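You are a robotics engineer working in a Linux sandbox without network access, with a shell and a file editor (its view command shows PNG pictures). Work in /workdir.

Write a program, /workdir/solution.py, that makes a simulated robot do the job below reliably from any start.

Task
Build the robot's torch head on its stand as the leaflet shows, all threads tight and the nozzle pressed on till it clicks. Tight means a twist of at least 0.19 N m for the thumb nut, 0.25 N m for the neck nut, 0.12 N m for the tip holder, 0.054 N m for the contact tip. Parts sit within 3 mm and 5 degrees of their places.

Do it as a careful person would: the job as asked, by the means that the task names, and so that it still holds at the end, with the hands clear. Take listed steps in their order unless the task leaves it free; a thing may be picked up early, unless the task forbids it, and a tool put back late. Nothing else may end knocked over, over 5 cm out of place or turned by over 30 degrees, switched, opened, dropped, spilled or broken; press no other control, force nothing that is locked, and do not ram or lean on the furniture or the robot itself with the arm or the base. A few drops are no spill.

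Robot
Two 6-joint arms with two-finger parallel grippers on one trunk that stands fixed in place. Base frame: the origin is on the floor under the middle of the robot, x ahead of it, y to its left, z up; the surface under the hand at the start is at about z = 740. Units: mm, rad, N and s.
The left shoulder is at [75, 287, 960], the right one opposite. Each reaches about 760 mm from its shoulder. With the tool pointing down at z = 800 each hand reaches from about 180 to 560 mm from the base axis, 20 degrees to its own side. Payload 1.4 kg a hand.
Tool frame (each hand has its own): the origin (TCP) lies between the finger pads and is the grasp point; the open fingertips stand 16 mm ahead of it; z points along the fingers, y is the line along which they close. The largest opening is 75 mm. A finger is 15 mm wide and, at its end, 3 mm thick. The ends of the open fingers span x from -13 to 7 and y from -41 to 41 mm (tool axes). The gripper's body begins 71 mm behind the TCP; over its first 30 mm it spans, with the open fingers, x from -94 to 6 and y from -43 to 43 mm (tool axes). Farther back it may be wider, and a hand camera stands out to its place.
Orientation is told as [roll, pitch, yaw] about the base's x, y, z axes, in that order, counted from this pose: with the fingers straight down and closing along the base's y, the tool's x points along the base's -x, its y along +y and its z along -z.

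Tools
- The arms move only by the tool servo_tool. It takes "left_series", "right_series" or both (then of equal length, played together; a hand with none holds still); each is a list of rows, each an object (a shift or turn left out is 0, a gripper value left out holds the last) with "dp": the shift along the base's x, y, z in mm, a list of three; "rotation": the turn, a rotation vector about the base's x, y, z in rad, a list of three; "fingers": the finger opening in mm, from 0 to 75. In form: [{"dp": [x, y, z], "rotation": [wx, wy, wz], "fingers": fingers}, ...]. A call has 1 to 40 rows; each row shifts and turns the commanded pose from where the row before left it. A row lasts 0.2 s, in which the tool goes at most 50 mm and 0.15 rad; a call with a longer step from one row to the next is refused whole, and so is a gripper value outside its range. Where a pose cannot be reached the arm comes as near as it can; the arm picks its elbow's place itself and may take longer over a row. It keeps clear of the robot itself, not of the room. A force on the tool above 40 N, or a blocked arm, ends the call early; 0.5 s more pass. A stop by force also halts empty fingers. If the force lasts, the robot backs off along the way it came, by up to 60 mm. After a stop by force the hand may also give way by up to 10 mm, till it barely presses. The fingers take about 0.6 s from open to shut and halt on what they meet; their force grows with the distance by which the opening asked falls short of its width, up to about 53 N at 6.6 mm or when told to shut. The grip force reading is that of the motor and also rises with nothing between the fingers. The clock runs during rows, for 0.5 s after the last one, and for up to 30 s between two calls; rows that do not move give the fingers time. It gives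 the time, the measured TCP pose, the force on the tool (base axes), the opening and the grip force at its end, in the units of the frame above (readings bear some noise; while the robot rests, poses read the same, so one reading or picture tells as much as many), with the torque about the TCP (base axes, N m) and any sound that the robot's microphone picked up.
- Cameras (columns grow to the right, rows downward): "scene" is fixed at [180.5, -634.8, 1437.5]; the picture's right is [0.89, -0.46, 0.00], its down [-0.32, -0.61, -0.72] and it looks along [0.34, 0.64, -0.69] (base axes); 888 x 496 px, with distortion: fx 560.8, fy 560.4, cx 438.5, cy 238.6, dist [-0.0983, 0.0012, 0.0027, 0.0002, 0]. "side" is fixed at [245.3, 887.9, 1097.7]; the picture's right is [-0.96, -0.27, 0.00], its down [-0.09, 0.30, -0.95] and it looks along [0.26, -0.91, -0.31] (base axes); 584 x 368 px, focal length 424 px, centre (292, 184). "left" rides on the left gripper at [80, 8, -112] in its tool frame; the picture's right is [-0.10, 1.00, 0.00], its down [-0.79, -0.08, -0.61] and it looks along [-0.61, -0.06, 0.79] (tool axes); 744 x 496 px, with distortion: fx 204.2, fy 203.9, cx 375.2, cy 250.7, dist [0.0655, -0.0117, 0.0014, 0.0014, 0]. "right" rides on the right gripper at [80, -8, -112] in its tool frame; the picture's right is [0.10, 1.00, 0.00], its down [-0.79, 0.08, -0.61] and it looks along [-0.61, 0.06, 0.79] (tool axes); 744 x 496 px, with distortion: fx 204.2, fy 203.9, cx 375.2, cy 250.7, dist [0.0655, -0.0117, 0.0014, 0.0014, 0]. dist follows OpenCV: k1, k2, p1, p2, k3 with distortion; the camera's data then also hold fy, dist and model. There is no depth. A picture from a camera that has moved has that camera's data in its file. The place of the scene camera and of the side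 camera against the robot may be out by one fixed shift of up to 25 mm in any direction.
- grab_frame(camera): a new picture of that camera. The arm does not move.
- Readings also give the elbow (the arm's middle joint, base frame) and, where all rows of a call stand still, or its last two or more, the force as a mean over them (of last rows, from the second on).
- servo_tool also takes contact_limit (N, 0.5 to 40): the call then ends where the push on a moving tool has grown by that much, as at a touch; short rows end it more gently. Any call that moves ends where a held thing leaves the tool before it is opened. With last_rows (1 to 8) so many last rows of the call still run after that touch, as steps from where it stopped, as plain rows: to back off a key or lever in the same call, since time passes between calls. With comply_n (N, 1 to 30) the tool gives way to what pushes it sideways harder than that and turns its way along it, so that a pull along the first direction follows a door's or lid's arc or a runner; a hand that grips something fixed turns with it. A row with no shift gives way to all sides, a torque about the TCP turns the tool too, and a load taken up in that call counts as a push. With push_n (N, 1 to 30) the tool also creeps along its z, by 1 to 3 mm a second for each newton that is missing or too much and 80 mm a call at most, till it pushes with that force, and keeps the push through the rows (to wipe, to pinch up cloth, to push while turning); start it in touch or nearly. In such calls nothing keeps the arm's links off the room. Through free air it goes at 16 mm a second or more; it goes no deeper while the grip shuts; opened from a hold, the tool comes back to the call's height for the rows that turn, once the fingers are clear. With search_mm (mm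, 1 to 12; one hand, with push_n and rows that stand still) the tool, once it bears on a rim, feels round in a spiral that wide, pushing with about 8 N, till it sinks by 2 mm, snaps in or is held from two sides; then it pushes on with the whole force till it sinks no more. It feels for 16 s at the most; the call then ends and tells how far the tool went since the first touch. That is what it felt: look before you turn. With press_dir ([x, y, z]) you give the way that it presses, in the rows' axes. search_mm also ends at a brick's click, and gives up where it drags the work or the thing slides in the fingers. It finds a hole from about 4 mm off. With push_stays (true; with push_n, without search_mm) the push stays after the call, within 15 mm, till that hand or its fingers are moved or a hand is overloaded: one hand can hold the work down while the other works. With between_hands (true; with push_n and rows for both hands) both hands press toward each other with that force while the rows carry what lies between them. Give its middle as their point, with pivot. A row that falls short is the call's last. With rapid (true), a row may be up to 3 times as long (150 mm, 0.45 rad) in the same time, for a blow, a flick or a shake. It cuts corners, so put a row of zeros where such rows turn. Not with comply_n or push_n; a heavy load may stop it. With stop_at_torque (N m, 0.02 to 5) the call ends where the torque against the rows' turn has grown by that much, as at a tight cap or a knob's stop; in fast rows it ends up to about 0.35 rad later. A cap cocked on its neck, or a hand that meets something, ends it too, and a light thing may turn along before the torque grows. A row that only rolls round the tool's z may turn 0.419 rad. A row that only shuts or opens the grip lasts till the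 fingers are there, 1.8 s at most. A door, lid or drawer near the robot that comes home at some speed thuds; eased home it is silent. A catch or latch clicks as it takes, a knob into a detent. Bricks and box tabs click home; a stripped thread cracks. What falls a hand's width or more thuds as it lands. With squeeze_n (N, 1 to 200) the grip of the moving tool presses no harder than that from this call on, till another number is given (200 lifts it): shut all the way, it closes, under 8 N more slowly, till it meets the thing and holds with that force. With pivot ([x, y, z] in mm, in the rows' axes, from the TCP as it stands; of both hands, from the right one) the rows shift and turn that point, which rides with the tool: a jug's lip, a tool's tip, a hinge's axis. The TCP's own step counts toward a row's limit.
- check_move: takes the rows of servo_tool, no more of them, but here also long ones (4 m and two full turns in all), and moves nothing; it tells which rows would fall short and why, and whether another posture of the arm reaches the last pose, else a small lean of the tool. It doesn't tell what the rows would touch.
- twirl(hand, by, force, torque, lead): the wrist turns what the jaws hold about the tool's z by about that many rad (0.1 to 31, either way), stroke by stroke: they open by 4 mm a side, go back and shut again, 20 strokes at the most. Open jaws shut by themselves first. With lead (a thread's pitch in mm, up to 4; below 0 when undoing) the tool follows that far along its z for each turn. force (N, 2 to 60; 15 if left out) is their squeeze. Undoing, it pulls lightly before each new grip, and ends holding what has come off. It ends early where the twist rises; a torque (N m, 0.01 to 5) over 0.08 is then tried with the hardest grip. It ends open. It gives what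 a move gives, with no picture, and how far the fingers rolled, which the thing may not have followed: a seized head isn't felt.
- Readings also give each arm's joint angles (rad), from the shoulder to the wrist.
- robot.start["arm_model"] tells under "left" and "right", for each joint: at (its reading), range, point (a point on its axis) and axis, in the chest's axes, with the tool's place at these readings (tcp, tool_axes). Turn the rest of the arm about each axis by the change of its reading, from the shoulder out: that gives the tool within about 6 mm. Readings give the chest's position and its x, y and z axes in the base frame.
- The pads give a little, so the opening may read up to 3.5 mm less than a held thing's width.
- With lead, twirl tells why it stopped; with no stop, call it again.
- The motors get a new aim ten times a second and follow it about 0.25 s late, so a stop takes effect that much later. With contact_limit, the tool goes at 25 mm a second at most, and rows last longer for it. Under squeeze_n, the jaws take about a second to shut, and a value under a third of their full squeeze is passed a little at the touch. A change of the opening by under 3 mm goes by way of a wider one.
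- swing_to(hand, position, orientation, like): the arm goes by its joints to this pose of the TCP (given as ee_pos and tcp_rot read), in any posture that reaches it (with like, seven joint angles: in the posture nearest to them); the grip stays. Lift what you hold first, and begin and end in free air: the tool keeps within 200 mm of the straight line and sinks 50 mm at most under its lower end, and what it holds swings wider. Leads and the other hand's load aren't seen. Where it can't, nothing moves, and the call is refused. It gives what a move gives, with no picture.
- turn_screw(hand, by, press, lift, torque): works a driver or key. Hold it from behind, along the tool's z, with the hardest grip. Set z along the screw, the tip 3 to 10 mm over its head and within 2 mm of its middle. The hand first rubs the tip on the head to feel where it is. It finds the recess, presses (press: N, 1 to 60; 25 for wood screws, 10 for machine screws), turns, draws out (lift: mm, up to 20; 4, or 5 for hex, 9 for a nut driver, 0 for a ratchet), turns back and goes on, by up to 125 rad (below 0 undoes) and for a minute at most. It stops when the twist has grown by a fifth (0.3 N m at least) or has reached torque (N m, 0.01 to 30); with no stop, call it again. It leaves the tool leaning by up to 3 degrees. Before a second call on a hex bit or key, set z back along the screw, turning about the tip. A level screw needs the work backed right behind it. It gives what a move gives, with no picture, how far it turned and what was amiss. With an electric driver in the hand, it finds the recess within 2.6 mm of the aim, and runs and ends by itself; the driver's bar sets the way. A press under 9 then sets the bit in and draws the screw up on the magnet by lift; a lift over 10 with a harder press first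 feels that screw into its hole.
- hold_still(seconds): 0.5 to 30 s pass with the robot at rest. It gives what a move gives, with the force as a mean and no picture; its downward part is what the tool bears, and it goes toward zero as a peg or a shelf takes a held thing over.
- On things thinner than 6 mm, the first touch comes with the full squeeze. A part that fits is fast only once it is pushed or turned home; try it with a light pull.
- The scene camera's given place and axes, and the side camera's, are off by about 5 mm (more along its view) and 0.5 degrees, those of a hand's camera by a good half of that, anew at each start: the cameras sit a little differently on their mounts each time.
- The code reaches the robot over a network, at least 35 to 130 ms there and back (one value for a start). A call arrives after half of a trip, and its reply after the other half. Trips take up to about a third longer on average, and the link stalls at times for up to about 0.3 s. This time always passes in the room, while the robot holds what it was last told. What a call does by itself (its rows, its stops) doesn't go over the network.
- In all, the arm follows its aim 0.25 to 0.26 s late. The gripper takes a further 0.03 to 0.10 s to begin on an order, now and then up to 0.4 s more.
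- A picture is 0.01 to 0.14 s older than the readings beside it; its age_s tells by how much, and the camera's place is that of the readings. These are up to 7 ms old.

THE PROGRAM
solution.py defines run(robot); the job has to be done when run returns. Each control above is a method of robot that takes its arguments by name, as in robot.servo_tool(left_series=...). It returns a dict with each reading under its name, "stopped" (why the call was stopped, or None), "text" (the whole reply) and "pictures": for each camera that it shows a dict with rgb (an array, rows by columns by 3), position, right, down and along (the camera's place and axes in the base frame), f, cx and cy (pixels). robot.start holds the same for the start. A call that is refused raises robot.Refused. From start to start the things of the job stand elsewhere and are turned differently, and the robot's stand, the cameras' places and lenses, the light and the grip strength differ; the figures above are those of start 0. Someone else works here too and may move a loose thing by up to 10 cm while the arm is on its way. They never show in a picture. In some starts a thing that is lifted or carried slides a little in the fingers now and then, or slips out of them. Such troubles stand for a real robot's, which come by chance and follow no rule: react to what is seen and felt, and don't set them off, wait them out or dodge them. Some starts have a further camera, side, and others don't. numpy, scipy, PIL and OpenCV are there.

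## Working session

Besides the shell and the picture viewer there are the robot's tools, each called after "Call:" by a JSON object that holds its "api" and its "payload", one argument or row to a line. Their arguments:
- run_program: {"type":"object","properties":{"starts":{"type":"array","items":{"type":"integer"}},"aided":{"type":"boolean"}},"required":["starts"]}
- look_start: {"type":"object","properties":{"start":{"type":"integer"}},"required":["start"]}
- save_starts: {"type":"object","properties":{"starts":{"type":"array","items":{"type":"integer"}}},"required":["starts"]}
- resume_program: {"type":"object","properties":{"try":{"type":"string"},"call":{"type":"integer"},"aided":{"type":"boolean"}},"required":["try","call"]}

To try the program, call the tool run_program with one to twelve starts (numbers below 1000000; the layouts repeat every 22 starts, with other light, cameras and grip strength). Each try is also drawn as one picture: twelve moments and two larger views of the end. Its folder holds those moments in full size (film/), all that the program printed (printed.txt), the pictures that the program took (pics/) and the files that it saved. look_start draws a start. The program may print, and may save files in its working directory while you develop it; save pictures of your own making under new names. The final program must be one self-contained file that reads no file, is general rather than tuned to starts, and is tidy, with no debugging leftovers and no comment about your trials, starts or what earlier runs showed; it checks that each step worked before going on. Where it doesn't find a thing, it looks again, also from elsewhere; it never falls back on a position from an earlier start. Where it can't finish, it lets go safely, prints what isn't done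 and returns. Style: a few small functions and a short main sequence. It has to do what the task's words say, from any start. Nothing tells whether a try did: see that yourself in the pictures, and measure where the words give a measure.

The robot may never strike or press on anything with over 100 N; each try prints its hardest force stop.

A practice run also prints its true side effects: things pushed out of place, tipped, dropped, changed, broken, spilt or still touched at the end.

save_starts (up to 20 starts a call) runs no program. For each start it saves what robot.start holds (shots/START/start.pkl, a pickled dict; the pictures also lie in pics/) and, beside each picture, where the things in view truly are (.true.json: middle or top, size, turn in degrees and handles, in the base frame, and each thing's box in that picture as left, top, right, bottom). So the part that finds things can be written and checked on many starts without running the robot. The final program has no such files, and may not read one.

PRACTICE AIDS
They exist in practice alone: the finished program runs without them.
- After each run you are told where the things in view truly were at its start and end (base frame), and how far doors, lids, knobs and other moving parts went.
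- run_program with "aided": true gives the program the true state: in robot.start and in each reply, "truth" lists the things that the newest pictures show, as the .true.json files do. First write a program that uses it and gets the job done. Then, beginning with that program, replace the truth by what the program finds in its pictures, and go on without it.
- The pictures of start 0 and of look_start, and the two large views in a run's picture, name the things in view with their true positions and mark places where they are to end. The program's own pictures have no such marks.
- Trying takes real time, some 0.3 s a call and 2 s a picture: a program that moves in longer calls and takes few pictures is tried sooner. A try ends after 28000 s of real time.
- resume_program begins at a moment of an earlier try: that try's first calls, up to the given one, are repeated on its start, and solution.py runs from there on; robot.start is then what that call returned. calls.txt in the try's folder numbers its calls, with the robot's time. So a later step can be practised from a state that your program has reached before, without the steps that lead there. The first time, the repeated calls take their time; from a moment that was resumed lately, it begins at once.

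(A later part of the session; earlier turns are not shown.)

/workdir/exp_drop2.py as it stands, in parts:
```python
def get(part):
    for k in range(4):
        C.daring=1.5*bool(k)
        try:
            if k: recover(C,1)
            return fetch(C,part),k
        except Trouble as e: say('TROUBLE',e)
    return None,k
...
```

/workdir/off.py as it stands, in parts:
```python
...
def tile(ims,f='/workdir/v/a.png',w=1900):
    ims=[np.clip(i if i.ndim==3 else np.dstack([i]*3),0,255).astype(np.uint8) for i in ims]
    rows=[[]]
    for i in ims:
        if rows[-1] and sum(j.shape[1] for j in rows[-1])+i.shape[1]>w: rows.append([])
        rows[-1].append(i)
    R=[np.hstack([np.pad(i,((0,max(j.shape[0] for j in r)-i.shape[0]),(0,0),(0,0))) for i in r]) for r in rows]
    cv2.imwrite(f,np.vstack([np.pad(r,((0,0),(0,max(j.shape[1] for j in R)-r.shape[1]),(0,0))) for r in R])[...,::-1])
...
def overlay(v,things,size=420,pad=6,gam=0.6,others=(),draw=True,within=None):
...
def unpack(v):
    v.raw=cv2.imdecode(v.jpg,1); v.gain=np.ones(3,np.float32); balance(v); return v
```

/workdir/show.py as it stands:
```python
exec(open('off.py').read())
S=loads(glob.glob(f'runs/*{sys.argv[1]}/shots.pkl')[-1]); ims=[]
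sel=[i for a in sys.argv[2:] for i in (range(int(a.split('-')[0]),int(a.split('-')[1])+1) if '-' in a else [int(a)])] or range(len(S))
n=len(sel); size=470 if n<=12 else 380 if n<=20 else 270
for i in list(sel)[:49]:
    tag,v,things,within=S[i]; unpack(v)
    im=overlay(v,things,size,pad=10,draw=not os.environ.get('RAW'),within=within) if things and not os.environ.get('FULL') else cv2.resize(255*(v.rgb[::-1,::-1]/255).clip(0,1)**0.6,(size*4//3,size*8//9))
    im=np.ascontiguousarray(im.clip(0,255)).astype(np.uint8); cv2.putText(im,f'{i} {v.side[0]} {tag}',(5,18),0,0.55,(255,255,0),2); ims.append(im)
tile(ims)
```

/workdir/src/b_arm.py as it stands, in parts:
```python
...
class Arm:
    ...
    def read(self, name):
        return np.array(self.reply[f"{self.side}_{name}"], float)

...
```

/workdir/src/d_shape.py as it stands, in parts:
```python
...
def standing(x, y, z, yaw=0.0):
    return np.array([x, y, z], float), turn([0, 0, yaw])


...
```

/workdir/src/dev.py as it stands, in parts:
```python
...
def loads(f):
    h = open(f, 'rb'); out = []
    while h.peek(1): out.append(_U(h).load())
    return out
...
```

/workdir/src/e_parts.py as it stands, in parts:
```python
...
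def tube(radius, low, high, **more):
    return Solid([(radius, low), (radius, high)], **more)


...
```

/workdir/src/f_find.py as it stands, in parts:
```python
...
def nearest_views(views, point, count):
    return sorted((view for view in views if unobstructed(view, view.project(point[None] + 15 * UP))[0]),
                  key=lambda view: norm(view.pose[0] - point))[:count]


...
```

Call:
{"api": "run_program", "payload": {
  "starts": [16,38,9,4,6,7,8,10,11,12]
}}

```text
start 16: the program ran to its end; ended at 2903 s after 905 calls; force stops 0; side effects: none; picture: runs/054_start16/film.png
truly, at the start (base frame, mm): insulating plate middle [429.0, 226.0, 745.0], turned -87.0 degrees; torch body middle [618.0, 66.0, 766.0], turned 141.0 degrees; rubber boot middle [510.0, 433.0, 755.0], turned -27.0 degrees; torch neck middle [570.0, -205.0, 808.0], turned -90.0 degrees; wire liner middle [570.0, -265.0, 768.0], turned -90.0 degrees; insulator sleeve middle [395.0, -155.0, 747.0], turned 56.0 degrees; gas diffuser middle [571.0, -63.0, 746.0], turned 98.0 degrees; thumb nut middle [753.0, 214.0, 749.0], turned -18.0 degrees; thumb nut middle [624.0, 351.0, 749.0], turned 79.0 degrees; neck nut middle [393.0, 42.0, 749.0], turned -117.0 degrees; tip holder middle [408.0, -234.0, 758.0], turned 163.0 degrees; contact tip middle [570.0, -320.0, 791.0], turned -90.0 degrees; gas nozzle middle [317.0, -77.0, 777.0], turned 124.0 degrees
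truly, at the end (base frame, mm): insulating plate middle [429.0, 226.0, 745.0], turned -87.0 degrees; torch body middle [618.0, 66.0, 766.0], turned 141.0 degrees; rubber boot middle [510.0, 433.0, 755.0], turned -27.0 degrees; torch neck middle [570.0, -205.0, 808.0], turned -90.0 degrees; wire liner middle [570.0, -265.0, 768.0], turned -90.0 degrees; insulator sleeve middle [371.0, -21.0, 747.0], turned 107.0 degrees; gas diffuser middle [571.0, -63.0, 746.0], turned 98.0 degrees; thumb nut middle [787.0, 361.0, 752.0], turned 68.0 degrees; thumb nut middle [399.0, -77.0, 749.0], turned 9.0 degrees; neck nut middle [393.0, 42.0, 749.0], turned -117.0 degrees; tip holder middle [408.0, -234.0, 758.0], turned 163.0 degrees; contact tip middle [570.0, -320.0, 791.0], turned -90.0 degrees; gas nozzle middle [317.0, -77.0, 777.0], turned 124.0 degrees; leaflet middle [807.0, -115.0, 873.0], turned -93.0 degrees
mb nut 0 tilt 1.6 LOST | sleeve 0 tilt 0.0 0 | mb nut 0 tilt 1.6 1

start 38: the program ran to its end; ended at 3051 s after 964 calls; force stops 0; side effects: none; picture: runs/054_start38/film.png
truly, at the start (base frame, mm): insulating plate middle [429.0, 226.0, 745.0], turned -87.0 degrees; torch body middle [618.0, 66.0, 766.0], turned 141.0 degrees; rubber boot middle [510.0, 433.0, 755.0], turned -27.0 degrees; torch neck middle [570.0, -205.0, 808.0], turned -90.0 degrees; wire liner middle [570.0, -265.0, 768.0], turned -90.0 degrees; insulator sleeve middle [395.0, -155.0, 747.0], turned 56.0 degrees; gas diffuser middle [571.0, -63.0, 746.0], turned 98.0 degrees; thumb nut middle [753.0, 214.0, 749.0], turned -18.0 degrees; thumb nut middle [624.0, 351.0, 749.0], turned 79.0 degrees; neck nut middle [393.0, 42.0, 749.0], turned -117.0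 degrees; tip holder middle [408.0, -234.0, 758.0], turned 163.0 degrees; contact tip middle [570.0, -320.0, 791.0], turned -90.0 degrees; gas nozzle middle [317.0, -77.0, 777.0], turned 124.0 degrees
truly, at the end (base frame, mm): insulating plate middle [429.0, 226.0, 745.0], turned -87.0 degrees; torch body middle [613.0, 59.0, 766.0], turned 150.0 degrees; rubber boot middle [510.0, 433.0, 755.0], turned -27.0 degrees; torch neck middle [306.0, -14.0, 784.0], turned -76.0 degrees; wire liner middle [599.0, -256.0, 744.0], turned -7.0 degrees; insulator sleeve middle [382.0, -161.0, 747.0], turned 57.0 degrees; gas diffuser middle [265.0, 252.0, 750.0], turned 46.0 degrees; thumb nut middle [369.0, -19.0, 749.0], turned 129.0 degrees; thumb nut middle [624.0, 351.0, 749.0], turned 79.0 degrees; neck nut middle [393.0, 42.0, 749.0], turned -117.0 degrees; tip holder middle [408.0, -234.0, 758.0], turned 163.0 degrees; contact tip middle [570.0, -320.0, 791.0], turned -90.0 degrees; gas nozzle middle [371.0, -76.0, 777.0], turned 107.0 degrees
mb nut 0 tilt 1.6 0 | ffuser 0 tilt 1.6 0 | nozzle 0 tilt 1.6 0 | h neck 0 tilt 1.6 0 |  liner 0 tilt 1.5 LOST

start 9: the program ran to its end; ended at 3904 s after 1293 calls; force stops 0; side effects: none; picture: runs/054_start9/film.png
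truly, at the start (base frame, mm): insulating plate middle [396.0, 327.0, 745.0], turned -78.0 degrees; torch body middle [425.0, 550.0, 766.0], turned -118.0 degrees; rubber boot middle [618.0, 135.0, 755.0], turned 172.0 degrees; torch neck middle [570.0, -5.0, 808.0], turned -90.0 degrees; wire liner middle [570.0, -65.0, 768.0], turned -90.0 degrees; insulator sleeve middle [404.0, 1.0, 747.0], turned -108.0 degrees; gas diffuser middle [488.0, -261.0, 746.0], turned 110.0 degrees; thumb nut middle [550.0, 330.0, 749.0], turned 47.0 degrees; thumb nut middle [752.0, 565.0, 749.0], turned -175.0 degrees; neck nut middle [483.0, 294.0, 749.0], turned -139.0 degrees; tip holder middle [521.0, -12.0, 758.0], turned 161.0 degrees; contact tip middle [570.0, -120.0, 791.0], turned -90.0 degrees; gas nozzle middle [378.0, -182.0, 777.0], turned 0.0 degrees
truly, at the end (base frame, mm): insulating plate middle [396.0, 327.0, 745.0], turned -78.0 degrees; torch body middle [271.0, -51.0, 766.0], turned 78.0 degrees; rubber boot middle [618.0, 135.0, 755.0], turned 172.0 degrees; torch neck middle [456.0, -54.0, 784.0], turned 122.0 degrees; wire liner middle [397.0, 76.0, 744.0], turned 9.0 degrees; insulator sleeve middle [307.0, -234.0, 753.0], turned -36.0 degrees; gas diffuser middle [488.0, -261.0, 746.0], turned 110.0 degrees; thumb nut middle [550.0, 330.0, 749.0], turned 47.0 degrees; thumb nut middle [420.0, 47.0, 749.0], turned -14.0 degrees; neck nut middle [483.0, 294.0, 749.0], turned -139.0 degrees; tip holder middle [313.0, -3.0, 748.0], turned -8.0 degrees; contact tip middle [299.0, 243.0, 745.0], turned -135.0 degrees; gas nozzle middle [334.0, 61.0, 777.0], turned -37.0 degrees
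mb nut 0 tilt 0.0 0 | mb nut the thumb nut has left the fin |  liner 0 tilt 0.0 0 | ct tip 0 tilt 1.6 0 | nozzle 0 tilt 1.6 0 | h body 0 tilt 0.0 0 | h neck 0 tilt 1.6 0 | holder NOFETCH | sleeve 0 tilt 3.1 1

start 4: the program ran to its end; ended at 3397 s after 1121 calls; force stops 0; side effects: none; picture: runs/054_start4/film.png
truly, at the start (base frame, mm): insulating plate middle [256.0, 155.0, 745.0], turned -17.0 degrees; torch body middle [361.0, -1.0, 766.0], turned 35.0 degrees; rubber boot middle [303.0, 286.0, 755.0], turned -141.0 degrees; torch neck middle [570.0, -205.0, 808.0], turned -90.0 degrees; wire liner middle [570.0, -265.0, 768.0], turned -90.0 degrees; insulator sleeve middle [435.0, -204.0, 747.0], turned -179.0 degrees; gas diffuser middle [605.0, 48.0, 746.0], turned -51.0 degrees; thumb nut middle [567.0, 258.0, 749.0], turned 134.0 degrees; thumb nut middle [488.0, 372.0, 749.0], turned 118.0 degrees; neck nut middle [508.0, -424.0, 749.0], turned 114.0 degrees; tip holder middle [606.0, -21.0, 758.0], turned 175.0 degrees; contact tip middle [570.0, -320.0, 791.0], turned -90.0 degrees; gas nozzle middle [654.0, -330.0, 777.0], turned 32.0 degrees
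truly, at the end (base frame, mm): 
ct tip 0 tilt 0.0 LOST | ck nut 0 tilt 0.0 0 | r boot 0 tilt 0.0 0 | ffuser 0 tilt 0.0 0 | sleeve 0 tilt 0.0 0 | h neck 0 tilt 1.6 3 |  liner 0 tilt 1.5 LOST

start 6: the program ran to its end; ended at 2881 s after 875 calls; force stops 0; side effects: none; picture: runs/054_start6/film.png
truly, at the start (base frame, mm): insulating plate middle [359.0, 209.0, 745.0], turned 33.0 degrees; torch body middle [572.0, 254.0, 766.0], turned 124.0 degrees; rubber boot middle [464.0, 417.0, 755.0], turned 32.0 degrees; torch neck middle [570.0, -105.0, 808.0], turned -90.0 degrees; wire liner middle [570.0, -165.0, 768.0], turned -90.0 degrees; insulator sleeve middle [324.0, 49.0, 747.0], turned 99.0 degrees; gas diffuser middle [382.0, -65.0, 746.0], turned -58.0 degrees; thumb nut middle [690.0, 385.0, 749.0], turned -136.0 degrees; thumb nut middle [381.0, 120.0, 749.0], turned 51.0 degrees; neck nut middle [397.0, -199.0, 749.0], turned -22.0 degrees; tip holder middle [588.0, 96.0, 758.0], turned -147.0 degrees; contact tip middle [570.0, -220.0, 791.0], turned -90.0 degrees; gas nozzle middle [472.0, -269.0, 777.0], turned -57.0 degrees
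truly, at the end (base frame, mm): insulating plate middle [359.0, 209.0, 745.0], turned 33.0 degrees; torch body middle [572.0, 254.0, 766.0], turned 124.0 degrees; rubber boot middle [464.0, 417.0, 755.0], turned 32.0 degrees; torch neck middle [701.0, -136.0, 750.0], turned -176.0 degrees; wire liner middle [582.0, -70.0, 744.0], turned -99.0 degrees; insulator sleeve middle [324.0, 49.0, 747.0], turned 99.0 degrees; gas diffuser middle [382.0, -65.0, 746.0], turned -58.0 degrees; thumb nut middle [386.0, 25.0, 749.0], turned 120.0 degrees; thumb nut middle [381.0, 120.0, 749.0], turned 51.0 degrees; neck nut middle [397.0, -199.0, 749.0], turned -22.0 degrees; tip holder middle [588.0, 96.0, 758.0], turned -147.0 degrees; contact tip middle [570.0, -220.0, 791.0], turned -90.0 degrees; gas nozzle middle [472.0, -269.0, 777.0], turned -57.0 degrees; leaflet middle [805.0, -33.0, 873.0], turned -89.0 degrees
 liner 0 tilt 1.5 LOST | h neck 0 tilt 1.6 LOST | mb nut 0 tilt 3.1 0

start 7: the program ran to its end; ended at 2403 s after 866 calls; force stops 0; side effects: none; picture: runs/054_start7/film.png
truly, at the start (base frame, mm): insulating plate middle [338.0, 163.0, 745.0], turned -15.0 degrees; torch body middle [649.0, 501.0, 766.0], turned -36.0 degrees; rubber boot middle [416.0, 330.0, 755.0], turned -63.0 degrees; torch neck middle [570.0, -5.0, 808.0], turned -90.0 degrees; wire liner middle [570.0, -65.0, 768.0], turned -90.0 degrees; insulator sleeve middle [468.0, -10.0, 747.0], turned -139.0 degrees; gas diffuser middle [352.0, -53.0, 746.0], turned -75.0 degrees; thumb nut middle [544.0, 574.0, 749.0], turned -28.0 degrees; thumb nut middle [508.0, 425.0, 749.0], turned -132.0 degrees; neck nut middle [535.0, -239.0, 749.0], turned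 54.0 degrees; tip holder middle [511.0, -94.0, 758.0], turned 89.0 degrees; contact tip middle [570.0, -120.0, 791.0], turned -90.0 degrees; gas nozzle middle [480.0, -138.0, 777.0], turned 167.0 degrees
truly, at the end (base frame, mm): insulating plate middle [338.0, 163.0, 745.0], turned -15.0 degrees; torch body middle [264.0, 29.0, 766.0], turned -180.0 degrees; rubber boot middle [295.0, -59.0, 755.0], turned -131.0 degrees; torch neck middle [510.0, 1.0, 784.0], turned -86.0 degrees; wire liner middle [313.0, 100.0, 744.0], turned -122.0 degrees; insulator sleeve middle [449.0, -51.0, 747.0], turned -149.0 degrees; gas diffuser middle [390.0, 2.0, 746.0], turned -74.0 degrees; thumb nut middle [544.0, 574.0, 749.0], turned -28.0 degrees; thumb nut middle [388.0, 58.0, 749.0], turned -107.0 degrees; neck nut middle [389.0, -58.0, 749.0], turned 80.0 degrees; tip holder middle [511.0, -94.0, 758.0], turned 89.0 degrees; contact tip middle [447.0, -1.0, 756.0], turned -73.0 degrees; gas nozzle middle [480.0, -138.0, 777.0], turned 167.0 degrees; leaflet middle [792.0, 96.0, 873.0], turned -96.0 degrees
h body 0 tilt 0.0 0 | mb nut 0 tilt 1.6 0 |  liner 0 tilt 0.0 0 | ffuser 0 tilt 0.0 0 | ck nut 0 tilt 0.0 0 | r boot 0 tilt 0.0 0 | h neck 0 tilt 1.6 0 | ct tip 0 tilt 0.0 0

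start 8: the program ran to its end; ended at 7606 s after 2419 calls; force stops 0; side effects: none; picture: runs/054_start8/film.png
truly, at the start (base frame, mm): insulating plate middle [380.0, 104.0, 745.0], turned 41.0 degrees; torch body middle [625.0, 286.0, 766.0], turned 17.0 degrees; rubber boot middle [493.0, 351.0, 755.0], turned -94.0 degrees; torch neck middle [570.0, -155.0, 808.0], turned -90.0 degrees; wire liner middle [570.0, -215.0, 768.0], turned -90.0 degrees; insulator sleeve middle [495.0, -150.0, 747.0], turned 78.0 degrees; gas diffuser middle [520.0, 137.0, 746.0], turned 129.0 degrees; thumb nut middle [291.0, 269.0, 749.0], turned -125.0 degrees; thumb nut middle [573.0, 483.0, 749.0], turned -163.0 degrees; neck nut middle [705.0, -280.0, 749.0], turned 48.0 degrees; tip holder middle [472.0, -276.0, 758.0], turned 39.0 degrees; contact tip middle [570.0, -270.0, 791.0], turned -90.0 degrees; gas nozzle middle [372.0, -288.0, 777.0], turned 170.0 degrees
truly, at the end (base frame, mm): insulating plate middle [380.0, 104.0, 745.0], turned 41.0 degrees; torch body middle [412.0, -184.0, 766.0], turned -90.0 degrees; rubber boot middle [382.0, -4.0, 755.0], turned -147.0 degrees; torch neck middle [292.0, 180.0, 750.0], turned -141.0 degrees; wire liner middle [569.0, -215.0, 768.0], turned -92.0 degrees; insulator sleeve middle [323.0, -63.0, 747.0], turned 79.0 degrees; gas diffuser middle [520.0, 137.0, 746.0], turned 129.0 degrees; thumb nut middle [291.0, 269.0, 749.0], turned -125.0 degrees; thumb nut middle [573.0, 483.0, 749.0], turned -163.0 degrees; neck nut middle [294.0, -5.0, 749.0], turned 65.0 degrees; tip holder middle [381.0, 267.0, 748.0], turned -136.0 degrees; contact tip middle [553.0, -272.0, 787.0], turned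 -81.0 degrees; gas nozzle middle [372.0, -288.0, 777.0], turned 170.0 degrees; leaflet middle [805.0, 5.0, 873.0], turned -88.0 degrees
r boot 0 tilt 0.0 0 | sleeve 0 tilt 0.0 0 | ck nut 0 tilt 0.0 0 | h neck 0 tilt 1.6 1 | holder 0 tilt 1.6 1 |  liner NOFETCH | ct tip NOFETCH | h body 0 tilt 0.0 0

start 10: the program ran to its end; ended at 2875 s after 1020 calls; force stops 0; side effects: none; picture: runs/054_start10/film.png
truly, at the start (base frame, mm): insulating plate middle [328.0, 289.0, 745.0], turned 42.0 degrees; torch body middle [345.0, 1.0, 766.0], turned 54.0 degrees; rubber boot middle [582.0, 229.0, 755.0], turned -59.0 degrees; torch neck middle [570.0, -105.0, 808.0], turned -90.0 degrees; wire liner middle [570.0, -165.0, 768.0], turned -90.0 degrees; insulator sleeve middle [297.0, -284.0, 747.0], turned 132.0 degrees; gas diffuser middle [637.0, -259.0, 746.0], turned -12.0 degrees; thumb nut middle [520.0, 413.0, 749.0], turned 98.0 degrees; thumb nut middle [509.0, 271.0, 749.0], turned -59.0 degrees; neck nut middle [497.0, -181.0, 749.0], turned -137.0 degrees; tip holder middle [573.0, 59.0, 758.0], turned -46.0 degrees; contact tip middle [570.0, -220.0, 791.0], turned -90.0 degrees; gas nozzle middle [518.0, -413.0, 777.0], turned 172.0 degrees
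truly, at the end (base frame, mm): insulating plate middle [328.0, 289.0, 745.0], turned 42.0 degrees; torch body middle [345.0, 1.0, 766.0], turned 54.0 degrees; rubber boot middle [583.0, 229.0, 755.0], turned -59.0 degrees; torch neck middle [453.0, -86.0, 784.0], turned -127.0 degrees; wire liner middle [393.0, 89.0, 764.0], turned 152.0 degrees; insulator sleeve middle [297.0, -284.0, 747.0], turned 132.0 degrees; gas diffuser middle [391.0, -59.0, 746.0], turned 24.0 degrees; thumb nut middle [411.0, 216.0, 752.0], turned 136.0 degrees; thumb nut middle [509.0, 271.0, 749.0], turned -59.0 degrees; neck nut middle [293.0, 183.0, 758.0], turned -135.0 degrees; tip holder middle [333.0, 87.0, 758.0], turned -77.0 degrees; contact tip middle [272.0, 34.0, 756.0], turned 44.0 degrees; gas nozzle middle [390.0, 151.0, 777.0], turned -69.0 degrees; leaflet middle [768.0, 24.0, 873.0], turned -89.0 degrees
 liner 0 tilt 1.5 0 | ck nut 0 tilt 3.1 1 | holder 0 tilt 0.0 0 | h neck 0 tilt 1.6 0 | mb nut 0 tilt 1.6 0 | ffuser 0 tilt 0.0 0 | ct tip 0 tilt 1.6 0 | nozzle 0 tilt 1.6 0

start 11: the program ran to its end; ended at 2722 s after 951 calls; force stops 2, the hardest at 48 N; side effects: none; picture: runs/054_start11/film.png
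truly, at the start (base frame, mm): insulating plate middle [453.0, 340.0, 745.0], turned -53.0 degrees; torch body middle [608.0, 281.0, 766.0], turned 100.0 degrees; rubber boot middle [514.0, 207.0, 755.0], turned -91.0 degrees; torch neck middle [570.0, -105.0, 808.0], turned -90.0 degrees; wire liner middle [570.0, -165.0, 768.0], turned -90.0 degrees; insulator sleeve middle [451.0, -233.0, 747.0], turned -20.0 degrees; gas diffuser middle [408.0, 130.0, 746.0], turned 158.0 degrees; thumb nut middle [566.0, 453.0, 749.0], turned -15.0 degrees; thumb nut middle [446.0, 225.0, 749.0], turned 147.0 degrees; neck nut middle [334.0, -141.0, 749.0], turned -100.0 degrees; tip holder middle [452.0, -82.0, 758.0], turned 126.0 degrees; contact tip middle [570.0, -220.0, 791.0], turned -90.0 degrees; gas nozzle middle [637.0, -245.0, 777.0], turned 31.0 degrees
truly, at the end (base frame, mm): 
ct tip 0 tilt 1.6 0 | h neck 0 tilt 1.6 0 | holder 0 tilt 0.0 0 | mb nut 0 tilt 3.1 0 | sleeve 0 tilt 0.0 0 | h body 0 tilt 0.0 0 | ffuser 0 tilt 1.6 0

start 12: the program ran to its end; ended at 3036 s after 1029 calls; force stops 0; side effects: none; picture: runs/054_start12/film.png
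truly, at the start (base frame, mm): insulating plate middle [470.0, 226.0, 745.0], turned 132.0 degrees; torch body middle [273.0, 275.0, 766.0], turned 122.0 degrees; rubber boot middle [373.0, 370.0, 755.0], turned -173.0 degrees; torch neck middle [570.0, -105.0, 808.0], turned -90.0 degrees; wire liner middle [570.0, -165.0, 768.0], turned -90.0 degrees; insulator sleeve middle [341.0, -231.0, 747.0], turned -126.0 degrees; gas diffuser middle [377.0, 148.0, 746.0], turned -61.0 degrees; thumb nut middle [533.0, 365.0, 749.0], turned -127.0 degrees; thumb nut middle [305.0, 123.0, 749.0], turned 173.0 degrees; neck nut middle [454.0, -97.0, 749.0], turned 172.0 degrees; tip holder middle [566.0, -332.0, 758.0], turned -97.0 degrees; contact tip middle [570.0, -220.0, 791.0], turned -90.0 degrees; gas nozzle middle [410.0, -370.0, 777.0], turned 93.0 degrees
truly, at the end (base frame, mm): insulating plate middle [470.0, 226.0, 745.0], turned 132.0 degrees; torch body middle [416.0, -149.0, 766.0], turned 51.0 degrees; rubber boot middle [322.0, -56.0, 755.0], turned 112.0 degrees; torch neck middle [322.0, 67.0, 784.0], turned 6.0 degrees; wire liner middle [407.0, 35.0, 744.0], turned 128.0 degrees; insulator sleeve middle [341.0, -231.0, 747.0], turned -126.0 degrees; gas diffuser middle [357.0, 2.0, 746.0], turned 169.0 degrees; thumb nut middle [499.0, 384.0, 749.0], turned -114.0 degrees; thumb nut middle [305.0, 123.0, 749.0], turned 173.0 degrees; neck nut middle [383.0, 95.0, 749.0], turned -152.0 degrees; tip holder middle [566.0, -332.0, 758.0], turned -97.0 degrees; contact tip middle [202.0, -481.0, 745.0], turned 40.0 degrees; gas nozzle middle [410.0, -370.0, 777.0], turned 93.0 degrees; leaflet middle [761.0, -3.0, 873.0], turned -103.0 degrees
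 liner 0 tilt 1.5 0 | ffuser 0 tilt 0.0 0 | ck nut 0 tilt 0.0 0 | h neck 0 tilt 1.6 0 | r boot 1 tilt 0.0 0 | ct tip 0 tilt 1.6 LOST | mb nut 0 tilt None LOST | h body 0 tilt 0.0 0
```

```bash
cd /workdir; cat > pl.sh <<'E'
#!/bin/bash
# pl.sh run "part name" [occurrence]
awk -v w="$2" -v k=${3:-1} '$3=="PART"{p=index($0,w)>0 && ++n==k} p' runs/$1/log.txt | awk -v w="$2" '($3!="confirm" || index($0,w)>0) && $3!="sink" && $3!="at"' | sed 's/  */ /g; s/\[0\. 0\. 0\.\] //g' | cut -c1-${W:-130} | head -${N:-40}
E
chmod +x pl.sh; ./pl.sh 054_start8 "wire liner" | head -32; echo; ./pl.sh 054_start8 "contact tip" | head -20; echo; ./pl.sh 054_start9 "tip holder"| head -30
```

```text
 876 2533 PART wire liner
 876 2534 plan inf
 876 2534 nearer inf None
 876 2535 drag right 31.56 0.45 13.3
 882 2546 #279 spot 0.62 [-0.23 -0.58 0. ] [(0.84,)]
 885 2550 #280 spot 0.6 [0.04 0.04 0. ] [(0.82,)]
 888 2553 pressing [ 9.35 -0.93 -9.85] [3.1 1.4 6.4]
 889 2556 dragged [-56.88 -11.78 -11.94] [ 4.8 1.3 -1.8]
 932 2637 #281 survey 0 [(0.8,), (0.94,)]
 932 2655 confirm wire liner [ 568.55 -210.74 744. ] 1.57 0.0 0.62
 932 2656 plan inf
 932 2656 nearer inf None
 932 2657 drag right 31.4 0.45 13.3
 934 2665 #300 spot 0.62 [-0.26 -0.56 0. ] [(0.84,)]
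 937 2668 #301 spot 0.6 [0.18 0.06 0. ] [(0.82,)]
 940 2671 pressing [ 9.81 -1.46 -10.57] [2.8 0.9 9.1]
 941 2675 dragged [-56.23 -11.81 -12.75] [ 4.4 1.2 -1.6]
 984 2754 #302 survey 0 [(0.8,), (0.94,)]
 984 2766 confirm wire liner [ 568.52 -210.86 744. ] 1.57 0.0 0.62
 984 2767 plan inf
 984 2767 nearer inf None
 984 2767 drag right 31.39 0.45 13.3
 986 2776 #321 spot 0.62 [-0.18 -0.48 0. ] [(0.84,)]
 988 2779 #322 spot 0.6 [ 0.03 -0.03 0. ] [(0.82,)]
 990 2782 pressing [ 9.7 -1.81 -10.14] [ 1.5 -0.2 5.5]
 991 2786 dragged [-57.45 -7.77 -13.12] [ 4.5 0.6 -0.7]
 1034 2864 #323 survey 0 [(0.8,), (0.94,)]
 1034 2883 confirm wire liner [ 568.57 -210.81 744. ] 1.57 0.0 0.62
 1034 2884 plan inf
 1034 2884 nearer inf None
 1034 2884 drag right 31.4 0.45 13.3
 1036 2896 #342 spot 0.63 [-0.22 -0.47 0. ] [(0.84,)]

 2039 4949 PART contact tip
 2039 4949 plan inf
 2039 4949 nearer inf None
 2039 4950 drag right 29.66 0.45 13.75
 2041 4956 #751 spot 0.62 [-0.45 -0.15 0. ] [(0.85,)]
 2043 4958 #752 spot 0.59 [-0.13 0.16 0. ] [(0.85,)]
 2046 4960 pressing [ 6.36 2.4 -12.2 ] [2.3 0.4 2.6]
 2047 4963 dragged [-55.71 -1.3 -10.71] [ 5. -0.1 -1.4]
 2090 5028 #753 survey 0 [(0.81,), (0.94,)]
 2090 5040 confirm contact tip None None None 0.48
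 2134 5122 #772 survey2 0 [(0.81,), (0.94,)]
 2134 5143 confirm contact tip [563.39 657.58 744.75] -1.37 1.57 0.49
 2134 5143 plan inf
 2134 5151 nearer 4.73 [330.66 348.75 744.75]
 2134 5151 take contact tip left 0.2 0.65 -0.92
 2139 5169 #811 spot 0.32 [ 0.57 -0.19 0. ] [-0. -0. -6.] [(0.74,)]
 2139 5169 TROUBLE the contact tip is not where it was
 2184 5232 #812 survey 0 [(0.8,), (0.94,)]
 2184 5248 confirm contact tip None None None 0.48
 2228 5322 #831 survey2 0 [(0.8,), (0.94,)]

 822 2306 PART tip holder
 822 2306 plan inf
 822 2332 nearer inf None
 822 2333 drag left 59.67 0.45 17.2
 828 2348 #261 spot 0.61 [-2.42 1.17 0. ] [-0. -0. 9.7] [(0.65,)]
 831 2351 #262 spot 0.53 [-0.56 0.79 0. ] [ 0. -0. 2.6] [(0.64,)]
 833 2353 pressing [11.33 13.69 -4.84] [0.6 0. 2.2]
 834 2356 dragged [-40.79 46.65 -2.24] [ 3.9 -3.1 -1.4]
 876 2431 #263 survey 0 [(0.83,), (0.9,)]
 876 2452 confirm tip holder [297.12 -22.83 748.2 ] 2.99 1.57 0.71
 876 2452 plan inf
 876 2472 nearer inf None
 876 2473 drag left inf 0.45 17.2
 876 2473 TROUBLE the tip holder is out of reach
 923 2554 #282 survey 0 [(0.82,), (0.89,)]
 923 2570 confirm tip holder [297.14 -22.94 748.2 ] 2.99 1.57 0.7
 923 2571 plan inf
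 923 2581 nearer inf None
 923 2582 drag left inf 0.45 17.2
 923 2582 TROUBLE the tip holder is out of reach
 970 2676 #301 survey 0 [(0.82,), (0.89,)]
 970 2698 confirm tip holder [297.45 -23.03 748.2 ] 3.02 1.57 0.71
 970 2698 plan inf
 970 2723 nearer inf None
 970 2723 drag left inf 0.45 17.2
 970 2723 TROUBLE the tip holder is out of reach
 1017 2808 #320 survey 0 [(0.82,), (0.9,)]
 1017 2821 confirm tip holder [297.17 -22.9 748.2 ] 2.99 1.57 0.7
 1017 2821 plan inf
 1017 2829 nearer inf None
```

```bash
cd /workdir; export N=200 W=110; f(){ echo "== $1 $2"; ./pl.sh 054_start$1 "$2" | awk '/DROPPING/{p=1} p' | grep -v "spot\|heard\|state" | head -${3:-16}; }; f 16 "thumb nut" 20; f 38 "wire liner"; f 4 "contact tip"; f 4 "wire liner"; f 6 "wire liner"; f 6 "torch neck"; f 12 "contact tip"; f 12 "thumb nut" 8
```

```text
== 16 thumb nut
 142 605 DROPPING thumb nut [653.92 44.72 892.81]
 179 674 #53 survey 0 [(0.93,), (0.87,)]
 179 675 confirm thumb nut [648.84 329.03 740. ] 0.0 0.0 0.68
 179 706 confirm thumb nut [819.45 328.66 751.8 ] -2.1 1.57 0.63
 179 706 plan inf
 179 712 nearer inf None
 179 712 drag left inf 0.45 20.8
 179 712 TROUBLE the thumb nut is out of reach
 217 789 #67 survey 0 [(0.92,), (0.87,)]
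 217 792 confirm thumb nut [648.85 329.07 740. ] 0.0 0.0 0.68
 217 835 confirm thumb nut [817.79 341.12 746.61] -0.82 1.08 0.63
 217 835 plan inf
 217 846 nearer inf None
 217 847 drag left inf 0.45 20.8
 217 847 TROUBLE the thumb nut is out of reach
 255 922 #81 survey 0 [(0.92,), (0.87,)]
 255 924 confirm thumb nut [648.83 329.02 740. ] 0.0 0.0 0.68
 255 956 confirm thumb nut [818.52 328.71 746.61] -2.13 1.08 0.63
 255 956 plan inf
 255 961 nearer inf None
== 38 wire liner
 788 2550 DROPPING wire liner [ 571.75 -286.53 910.71]
 828 2619 #246 survey 0 [(0.95,), (0.92,)]
 828 2642 confirm wire liner [598.76 580.07 742. ] 1.43 1.51 0.58
 828 2642 plan inf
 828 2654 nearer 4.33 [260. 173.96 742. ]
 828 2654 take wire liner left -0.14 0.75 2.26
 832 2670 TROUBLE the wire liner is not where it was
 870 2735 #262 survey 0 [(0.95,), (0.92,)]
 870 2748 confirm wire liner [594.35 580. 742. ] 1.44 1.51 0.58
 870 2748 plan inf
 870 2760 nearer 5.81 [ 320. -276.04 742. ]
 870 2760 take wire liner left -0.13 0.85 2.36
 876 2777 TROUBLE the wire liner is not where it was
 914 2839 #278 survey 0 [(0.95,), (0.92,)]
 914 2852 confirm wire liner [589.72 580.2 742. ] 1.44 1.51 0.58
 914 2852 plan inf
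== 4 contact tip
 52 244 DROPPING contact tip [ 576.35 -305.62 836.85]
 100 333 #21 survey 0 [(0.88,), (0.95,)]
 100 426 confirm contact tip [ 581.94 -294.97 777.95] 0.0 0.0 0.52
 100 429 plan 1.46
 100 429 take contact tip right 0.01 0.55 0.55
 109 444 opening 0.0 38.9
 109 444 TROUBLE the fingers missed the contact tip
 156 519 #42 survey 0 [(0.88,), (0.95,)]
 156 564 confirm contact tip [ 605.36 -340.96 744.75] -3.02 1.57 0.61
 156 564 plan inf
 156 571 nearer inf None
 156 573 drag left inf 0.45 13.75
 156 573 TROUBLE the contact tip is out of reach
 203 669 #61 survey 0 [(0.88,), (0.95,)]
 203 691 confirm contact tip [ 605.52 -340.34 744.75] -2.97 1.57 0.61
 203 691 plan inf
== 4 wire liner
 918 2677 DROPPING wire liner [ 562.63 -214.91 913.26]
 966 2759 #315 survey 0 [(0.85,), (0.95,)]
 966 2773 confirm wire liner [262.97 604.54 742. ] 1.71 1.51 0.51
 966 2773 plan 2.93
 966 2773 take wire liner left 0.14 -0.3 1.21
 971 2787 TROUBLE the wire liner is not where it was
 1016 2860 #335 survey 0 [(0.85,), (0.95,)]
 1016 2877 confirm wire liner [262.38 604.66 742. ] 1.71 1.51 0.51
 1016 2877 plan 3.79
 1016 2877 take wire liner left 0.14 -0.3 1.21
 1021 2891 TROUBLE the wire liner is not where it was
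 1066 2967 #355 survey 0 [(0.86,), (0.95,)]
 1066 2995 confirm wire liner [261.87 604.66 742. ] 1.71 1.51 0.52
 1066 2995 plan 4.5
 1066 2995 take wire liner left 0.14 -0.3 1.21
 1071 3009 TROUBLE the wire liner is not where it was
== 6 wire liner
 57 244 DROPPING wire liner [607.02 -62.07 853.24]
 104 331 #21 survey 0 [(0.88,), (0.96,)]
 104 377 confirm wire liner [605.77 -60.87 742. ] -1.73 1.51 0.68
 104 377 plan inf
 104 446 nearer inf None
 104 450 drag left inf 0.45 13.3
 104 450 TROUBLE the wire liner is out of reach
 151 534 #40 survey 0 [(0.87,), (0.96,)]
 151 563 confirm wire liner [605.72 -61.25 742. ] -1.74 1.51 0.69
 151 563 plan inf
 151 603 nearer inf None
 151 608 drag left inf 0.45 13.3
 151 608 TROUBLE the wire liner is out of reach
 198 711 #59 survey 0 [(0.87,), (0.96,)]
 198 734 confirm wire liner [605.74 -61.28 742. ] -1.75 1.51 0.69
 198 734 plan inf
== 6 torch neck
 260 952 DROPPING torch neck [565.89 -88.08 899.08]
 307 1040 #100 survey 0 [(0.87,), (0.96,)]
 307 1103 confirm torch neck [692.01 -77.85 753.64] 0.06 1.65 0.64
 307 1103 plan inf
 307 1127 nearer inf None
 307 1130 drag right 65.21 0.75 2
 315 1153 pressing [-8.57 38.5 5.71] [4.2 0.3 2.9]
 316 1155 dragged [-68.51 23.4 5.12] [ 5.6 1.1 -2.2]
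 359 1248 #121 survey 0 [(0.87,), (0.96,)]
 359 1299 confirm torch neck [692.2 -77.5 753.64] 0.05 1.65 0.64
 359 1299 plan inf
 359 1308 nearer inf None
 359 1309 drag right 65.23 0.75 2
 366 1332 pressing [-7.85 37.52 5.24] [4.2 1.6 3.1]
 367 1335 dragged [-68.6 21.37 4.2 ] [ 4.9 1.2 -2.1]
 410 1435 #142 survey 0 [(0.87,), (0.95,)]
== 12 contact tip
 681 2010 DROPPING contact tip [ 565.92 -156.56 928.35]
 729 2107 #215 survey 0 [(0.95,), (0.95,)]
 729 2143 confirm contact tip [ 746.3 -365.53 744.75] -1.15 1.57 0.69
 729 2143 plan inf
 729 2149 nearer inf None
 729 2150 drag right 62.65 1.15 13.75
 739 2165 pressing [25.39 9.51 -0.14] [ 0.9 -0.5 3.1]
 740 2168 dragged [-38.15 8.78 -5.86] [ 2.3 -0.8 -2.1]
 783 2246 #236 survey 0 [(0.95,), (0.95,)]
 783 2267 confirm contact tip [ 732.86 -356.77 744.75] -0.96 1.57 0.7
 783 2267 plan inf
 783 2271 nearer inf None
 783 2272 drag right 62.26 1.15 13.75
 792 2286 pressing [25.24 11.21 0.25] [-1.8 0.2 4.8]
 793 2289 dragged [-38.67 10.24 -4.83] [ 2.4 -0.5 -3.4]
 836 2363 #257 survey 0 [(0.95,), (0.94,)]
== 12 thumb nut
 922 2566 DROPPING thumb nut [534.7 359.16 875.55]
 927 2571 TROUBLE the thumb nut is not to be seen
 931 2577 TROUBLE the thumb nut is not to be seen
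 935 2581 TROUBLE the thumb nut is not to be seen
 938 2584 TROUBLE the thumb nut is not to be seen
```

```bash
cd /workdir; export N=400 W=110; ./pl.sh 054_start12 "contact tip" | awk '/DROPPING/{p=1} p' | grep -v "heard\|state\|survey" | tail -32; cat > t68.py <<'E'
"""overlay a lying part on survey views: run shot name x y z heading tilt"""
exec(open('off.py').read())
a=sys.argv[1:]; ims=[]
for run,i0,*p in zip(*[iter(a)]*4):
    S=loads(f'runs/{run}/shots.pkl'); p=np.r_[np.array(p,float),740]
    V=[unpack(s[1]) for s in itertools.takewhile(lambda s:s[0][:6]=='survey',S[int(i0):int(i0)+18])]
    N=nearest_views(V,p,4)
    for v in N:
        v.hands=[]; ims.append(overlay(v,[([tube(float(os.environ.get('R',50)),0,5)],standing(*p))],300,draw=False))
    ims+=[np.zeros((300,300,3))]*(4-len(N))
tile(ims,w=1250)
E
python3 t68.py 054_start38 246 598 560 054_start4 315 263 590 054_start38 246 606 -275 054_start4 315 570 -215
```

```text
 733 2160 #234 spot 0.69 [ 0.44 -1.07 0. ] [-0. -0. -2.1] [(0.7,)]
 736 2162 #235 spot 0.67 [ 0.12 -0.29 0. ] [-0. -0. -1.1] [(0.63,)]
 739 2165 pressing [25.39 9.51 -0.14] [ 0.9 -0.5 3.1]
 740 2168 dragged [-38.15 8.78 -5.86] [ 2.3 -0.8 -2.1]
 783 2267 confirm contact tip [ 732.86 -356.77 744.75] -0.96 1.57 0.7
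 783 2267 plan inf
 783 2271 nearer inf None
 783 2272 drag right 62.26 1.15 13.75
 786 2281 #255 spot 0.68 [-0.01 -0.44 0. ] [ 0. 0. -1.5] [(0.71,)]
 789 2284 #256 spot 0.65 [ 0.23 -0.32 0. ] [-0. -0. 0.1] [(0.65,)]
 792 2286 pressing [25.24 11.21 0.25] [-1.8 0.2 4.8]
 793 2289 dragged [-38.67 10.24 -4.83] [ 2.4 -0.5 -3.4]
 836 2385 confirm contact tip [ 723.18 -350.52 744.75] -0.85 1.57 0.7
 836 2385 plan inf
 836 2389 nearer inf None
 836 2390 drag right 55.13 0.75 9.75
 838 2398 #276 spot 0.7 [-0.21 -0.31 0. ] [-0. 0. -1.] [(0.78,)]
 840 2401 #277 spot 0.69 [0.25 0.22 0. ] [ 0. -0. 1.6] [(0.73,)]
 843 2403 pressing [10.99 13.29 -5.7 ] [ 2.6 -0.4 6.7]
 844 2405 dragged [-42.14 10.28 -3.44] [ 6.6 0. -1.2]
 887 2501 confirm contact tip [ 701.09 -328.05 744.75] -0.84 1.57 0.7
 887 2501 plan inf
 887 2515 nearer 6.07 [350. 315.5 744.75]
 887 2515 take contact tip right 0.73 0.85 -0.72
 890 2524 #297 spot 0.67 [-0.22 1.16 0. ] [-0. -0. 2.8] [(0.55,)]
 892 2526 #298 spot 0.68 [-0.67 0.55 0. ] [-0. 0. -0.3] [(0.31,)]
 895 2527 opening 8.6 55.1
 896 2528 #299 spot 0.62 [ 0.36 -0.47 0. ] [-0. -0. 0.7] [(0.13,)]
 896 2528 TROUBLE the right arm does not reach [ 681. -347. 778.]
 900 2531 TROUBLE the contact tip is not to be seen
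 904 2533 TROUBLE the contact tip is not to be seen
 908 2536 TROUBLE the contact tip is not to be seen
```

View /workdir/v/a.png

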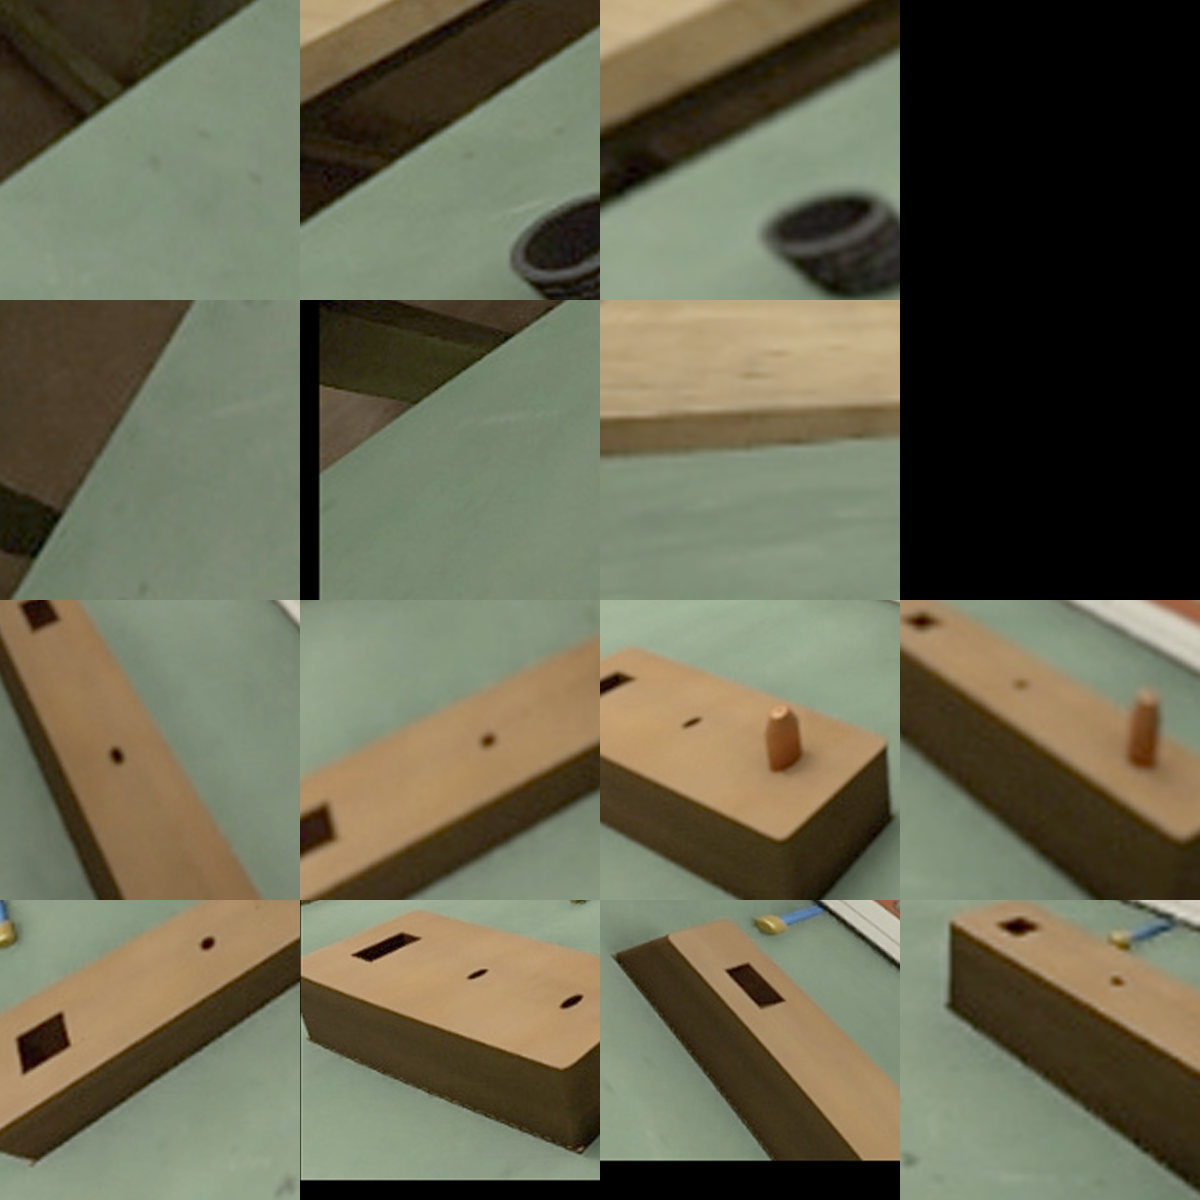

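```bash
cd /workdir; grep -v "confirm\| sink" runs/054_start11/log.txt | grep -B7 -A6 "passed its limit" | sed 's/  */ /g' | cut -c1-170; grep -h TROUBLE runs/054_*/log.txt | sed 's/.*TROUBLE//; s/\[.*//' | sort | uniq -c | sort -rn
```

```text
 314 1032 #107 spot 0.64 [ 1.09 -0.57 0. ] [ 0. -0. -0.4] [(0.59,)]
 369 1142 #108 survey 0 [0. 0. 0.] [0. 0. 0.] [(0.94,), (0.94,)]
 369 1239 plan 2.71
 369 1239 take torch neck left 1.57 -0.7 0.95
 374 1262 #126 spot 0.61 [-1.61 0.12 0. ] [-0. 0. 0.9] [(0.88,)]
 377 1265 #127 spot 0.66 [-0.18 -0.09 0. ] [-0. -0. -1.2] [(0.87,)]
 381 1268 at grasp [-1.64 -0.26 3.23]
 382 1268 !! stopped in row 1 (left hand): the force on the tool passed its limit at 40 N (the readings 
 382 1268 opening 17.4 54.9
 383 1270 #128 spot 0.62 [ 1.27 -0.18 0. ] [0. 0. 0.3] [(0.85,)]
 385 1275 roll [0.12 0.11 0.11 0.1 0.1 0.12 0.12 0.12 0.11 0.11 0.1 0.09 0.08 0.08 0.07 0.08 0.07 0.07 0.08 0.08 0.08 0.08 0.09 0.1 0.11 0.11 0.11 0.12 0.12 0.12 0.12 0.1
 386 1277 #129 inhand 0.36 [ 0.54 0.94 -0.99] [-8.4 0.5 -0.9] [(0.89,)]
 397 1290 PART tip holder
 397 1292 plan 1.31
--
 869 2731 opening 18.5 54.9
 870 2733 #274 spot 0.59 [ 0.17 -0.54 0. ] [0. 0. 1.8] [(0.58,)]
 925 2830 #275 survey 0 [0. 0. 0.] [0. 0. 0.] [(0.92,), (0.91,)]
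 925 2843 plan 2.52
 925 2843 take gas diffuser right -1.61 -0.7 0.87
 929 2856 #293 spot 0.71 [0.34 0.11 0. ] [ 0. -0. -0.6] [(0.89,)]
 932 2859 #294 spot 0.69 [-0.11 0.02 0. ] [-0. 0. 0.5] [(0.91,)]
 937 2862 !! stopped in row 2 (right hand): the force on the tool passed its limit at 48 N (the reading 
 937 2862 at grasp [-1.59 0.66 5.68]
 938 2863 opening 18.3 55.6
 939 2864 #295 spot 0.66 [0.92 0.31 0. ] [-0. 0. -0.3] [(0.91,)]
 941 2868 #296 inhand 0.69 [-0.41 1.68 -0.67] [ 5.7 -0.4 -0.8] [(0.9,)]
      8  the wire liner is not where it was
      4  the wire liner is out of reach
      4  the torch neck is out of reach
      4  the tip holder is out of reach
      4  the thumb nut is out of reach
      4  the thumb nut is not to be seen
      4  the contact tip is not to be seen
      4  no grasp for the wire liner
      3  the torch neck is not where it was
      3  the contact tip is out of reach
      3  the contact tip is not where it was
      1  the torch neck has left the fingers
      1  the tip holder is not where it was
      1  the thumb nut has left the fingers
      1  the rubber boot is not where it was
      1  the right arm does not reach 
      1  the left arm does not reach 
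      1  the insulator sleeve has left the fingers
      1  the fingers missed the contact tip
      1  no grasp for the thumb nut
```

```bash
cd /workdir; for f in runs/05[34]_*/log.txt; do python3 - $f <<'E'
import sys,re
t=open(sys.argv[1]).read()
for m in re.finditer(r'take torch neck (\w+) (\S+) (\S+) (\S+)\n(?:(?!take).*\n){0,14}?.*roll \[([^\]]*)\]\n(.*)',t):
    s=list(map(float,m[5].split())); print(sys.argv[1][5:16],m[3],m[4],'roll',min(s),max(s),m[6].split('#')[-1][:60])
E
done; python3 show.py 054_start11 128 129
```

```text
053_start1/ -0.6 1.05 roll 0.43 0.69   336   827 watcher [518.08 262.77 837.9 ] worker 0.91
053_start2/ -0.45 1.2 roll 0.45 0.64   333   733 watcher [555.53 -55.05 838.89] worker -0.61
054_start10 0.75 -0.9 roll 0.26 0.59 187 inhand 0.63 [ 0.42  0.84 -2.13] [-1.1  1.4 -0.4] [(0.72,
054_start11 -0.7 0.95 roll 0.07 0.12 129 inhand 0.36 [ 0.54  0.94 -0.99] [-8.4  0.5 -0.9] [(0.89,
054_start12 -0.6 1.05 roll 0.43 0.67 165 inhand 0.61 [-1.63  0.01 -0.52] [-0.8  0.1 -0.9] [(0.84,
054_start38 -0.6 1.05 roll 0.4 0.7 242 inhand 0.61 [-0.29 -0.04  0.47] [1.7 0.7 0.9] [(0.84,)]
054_start4/ -0.3 1.35 roll 0.53 0.73 311 inhand 0.66 [ 0.26  0.65 -1.83] [ 1.3 -1.1 -0.4] [(0.83,
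054_start7/ -0.7 0.95 roll 0.41 0.71 232 inhand 0.63 [-0.42 -0.17 -0.24] [-1.2  0.5 -0.3] [(0.89,
054_start8/ -0.3 1.35 roll 0.45 0.65 168 inhand 0.58 [ 0.56 -0.25 -0.68] [-0.2  0.4 -0.6] [(0.71,
054_start9/ 0.75 -0.9 roll 0.45 0.74 260 inhand 0.72 [ 1.28  1.25 -1.83] [-1.4  0.5 -0.5] [(0.66,
```

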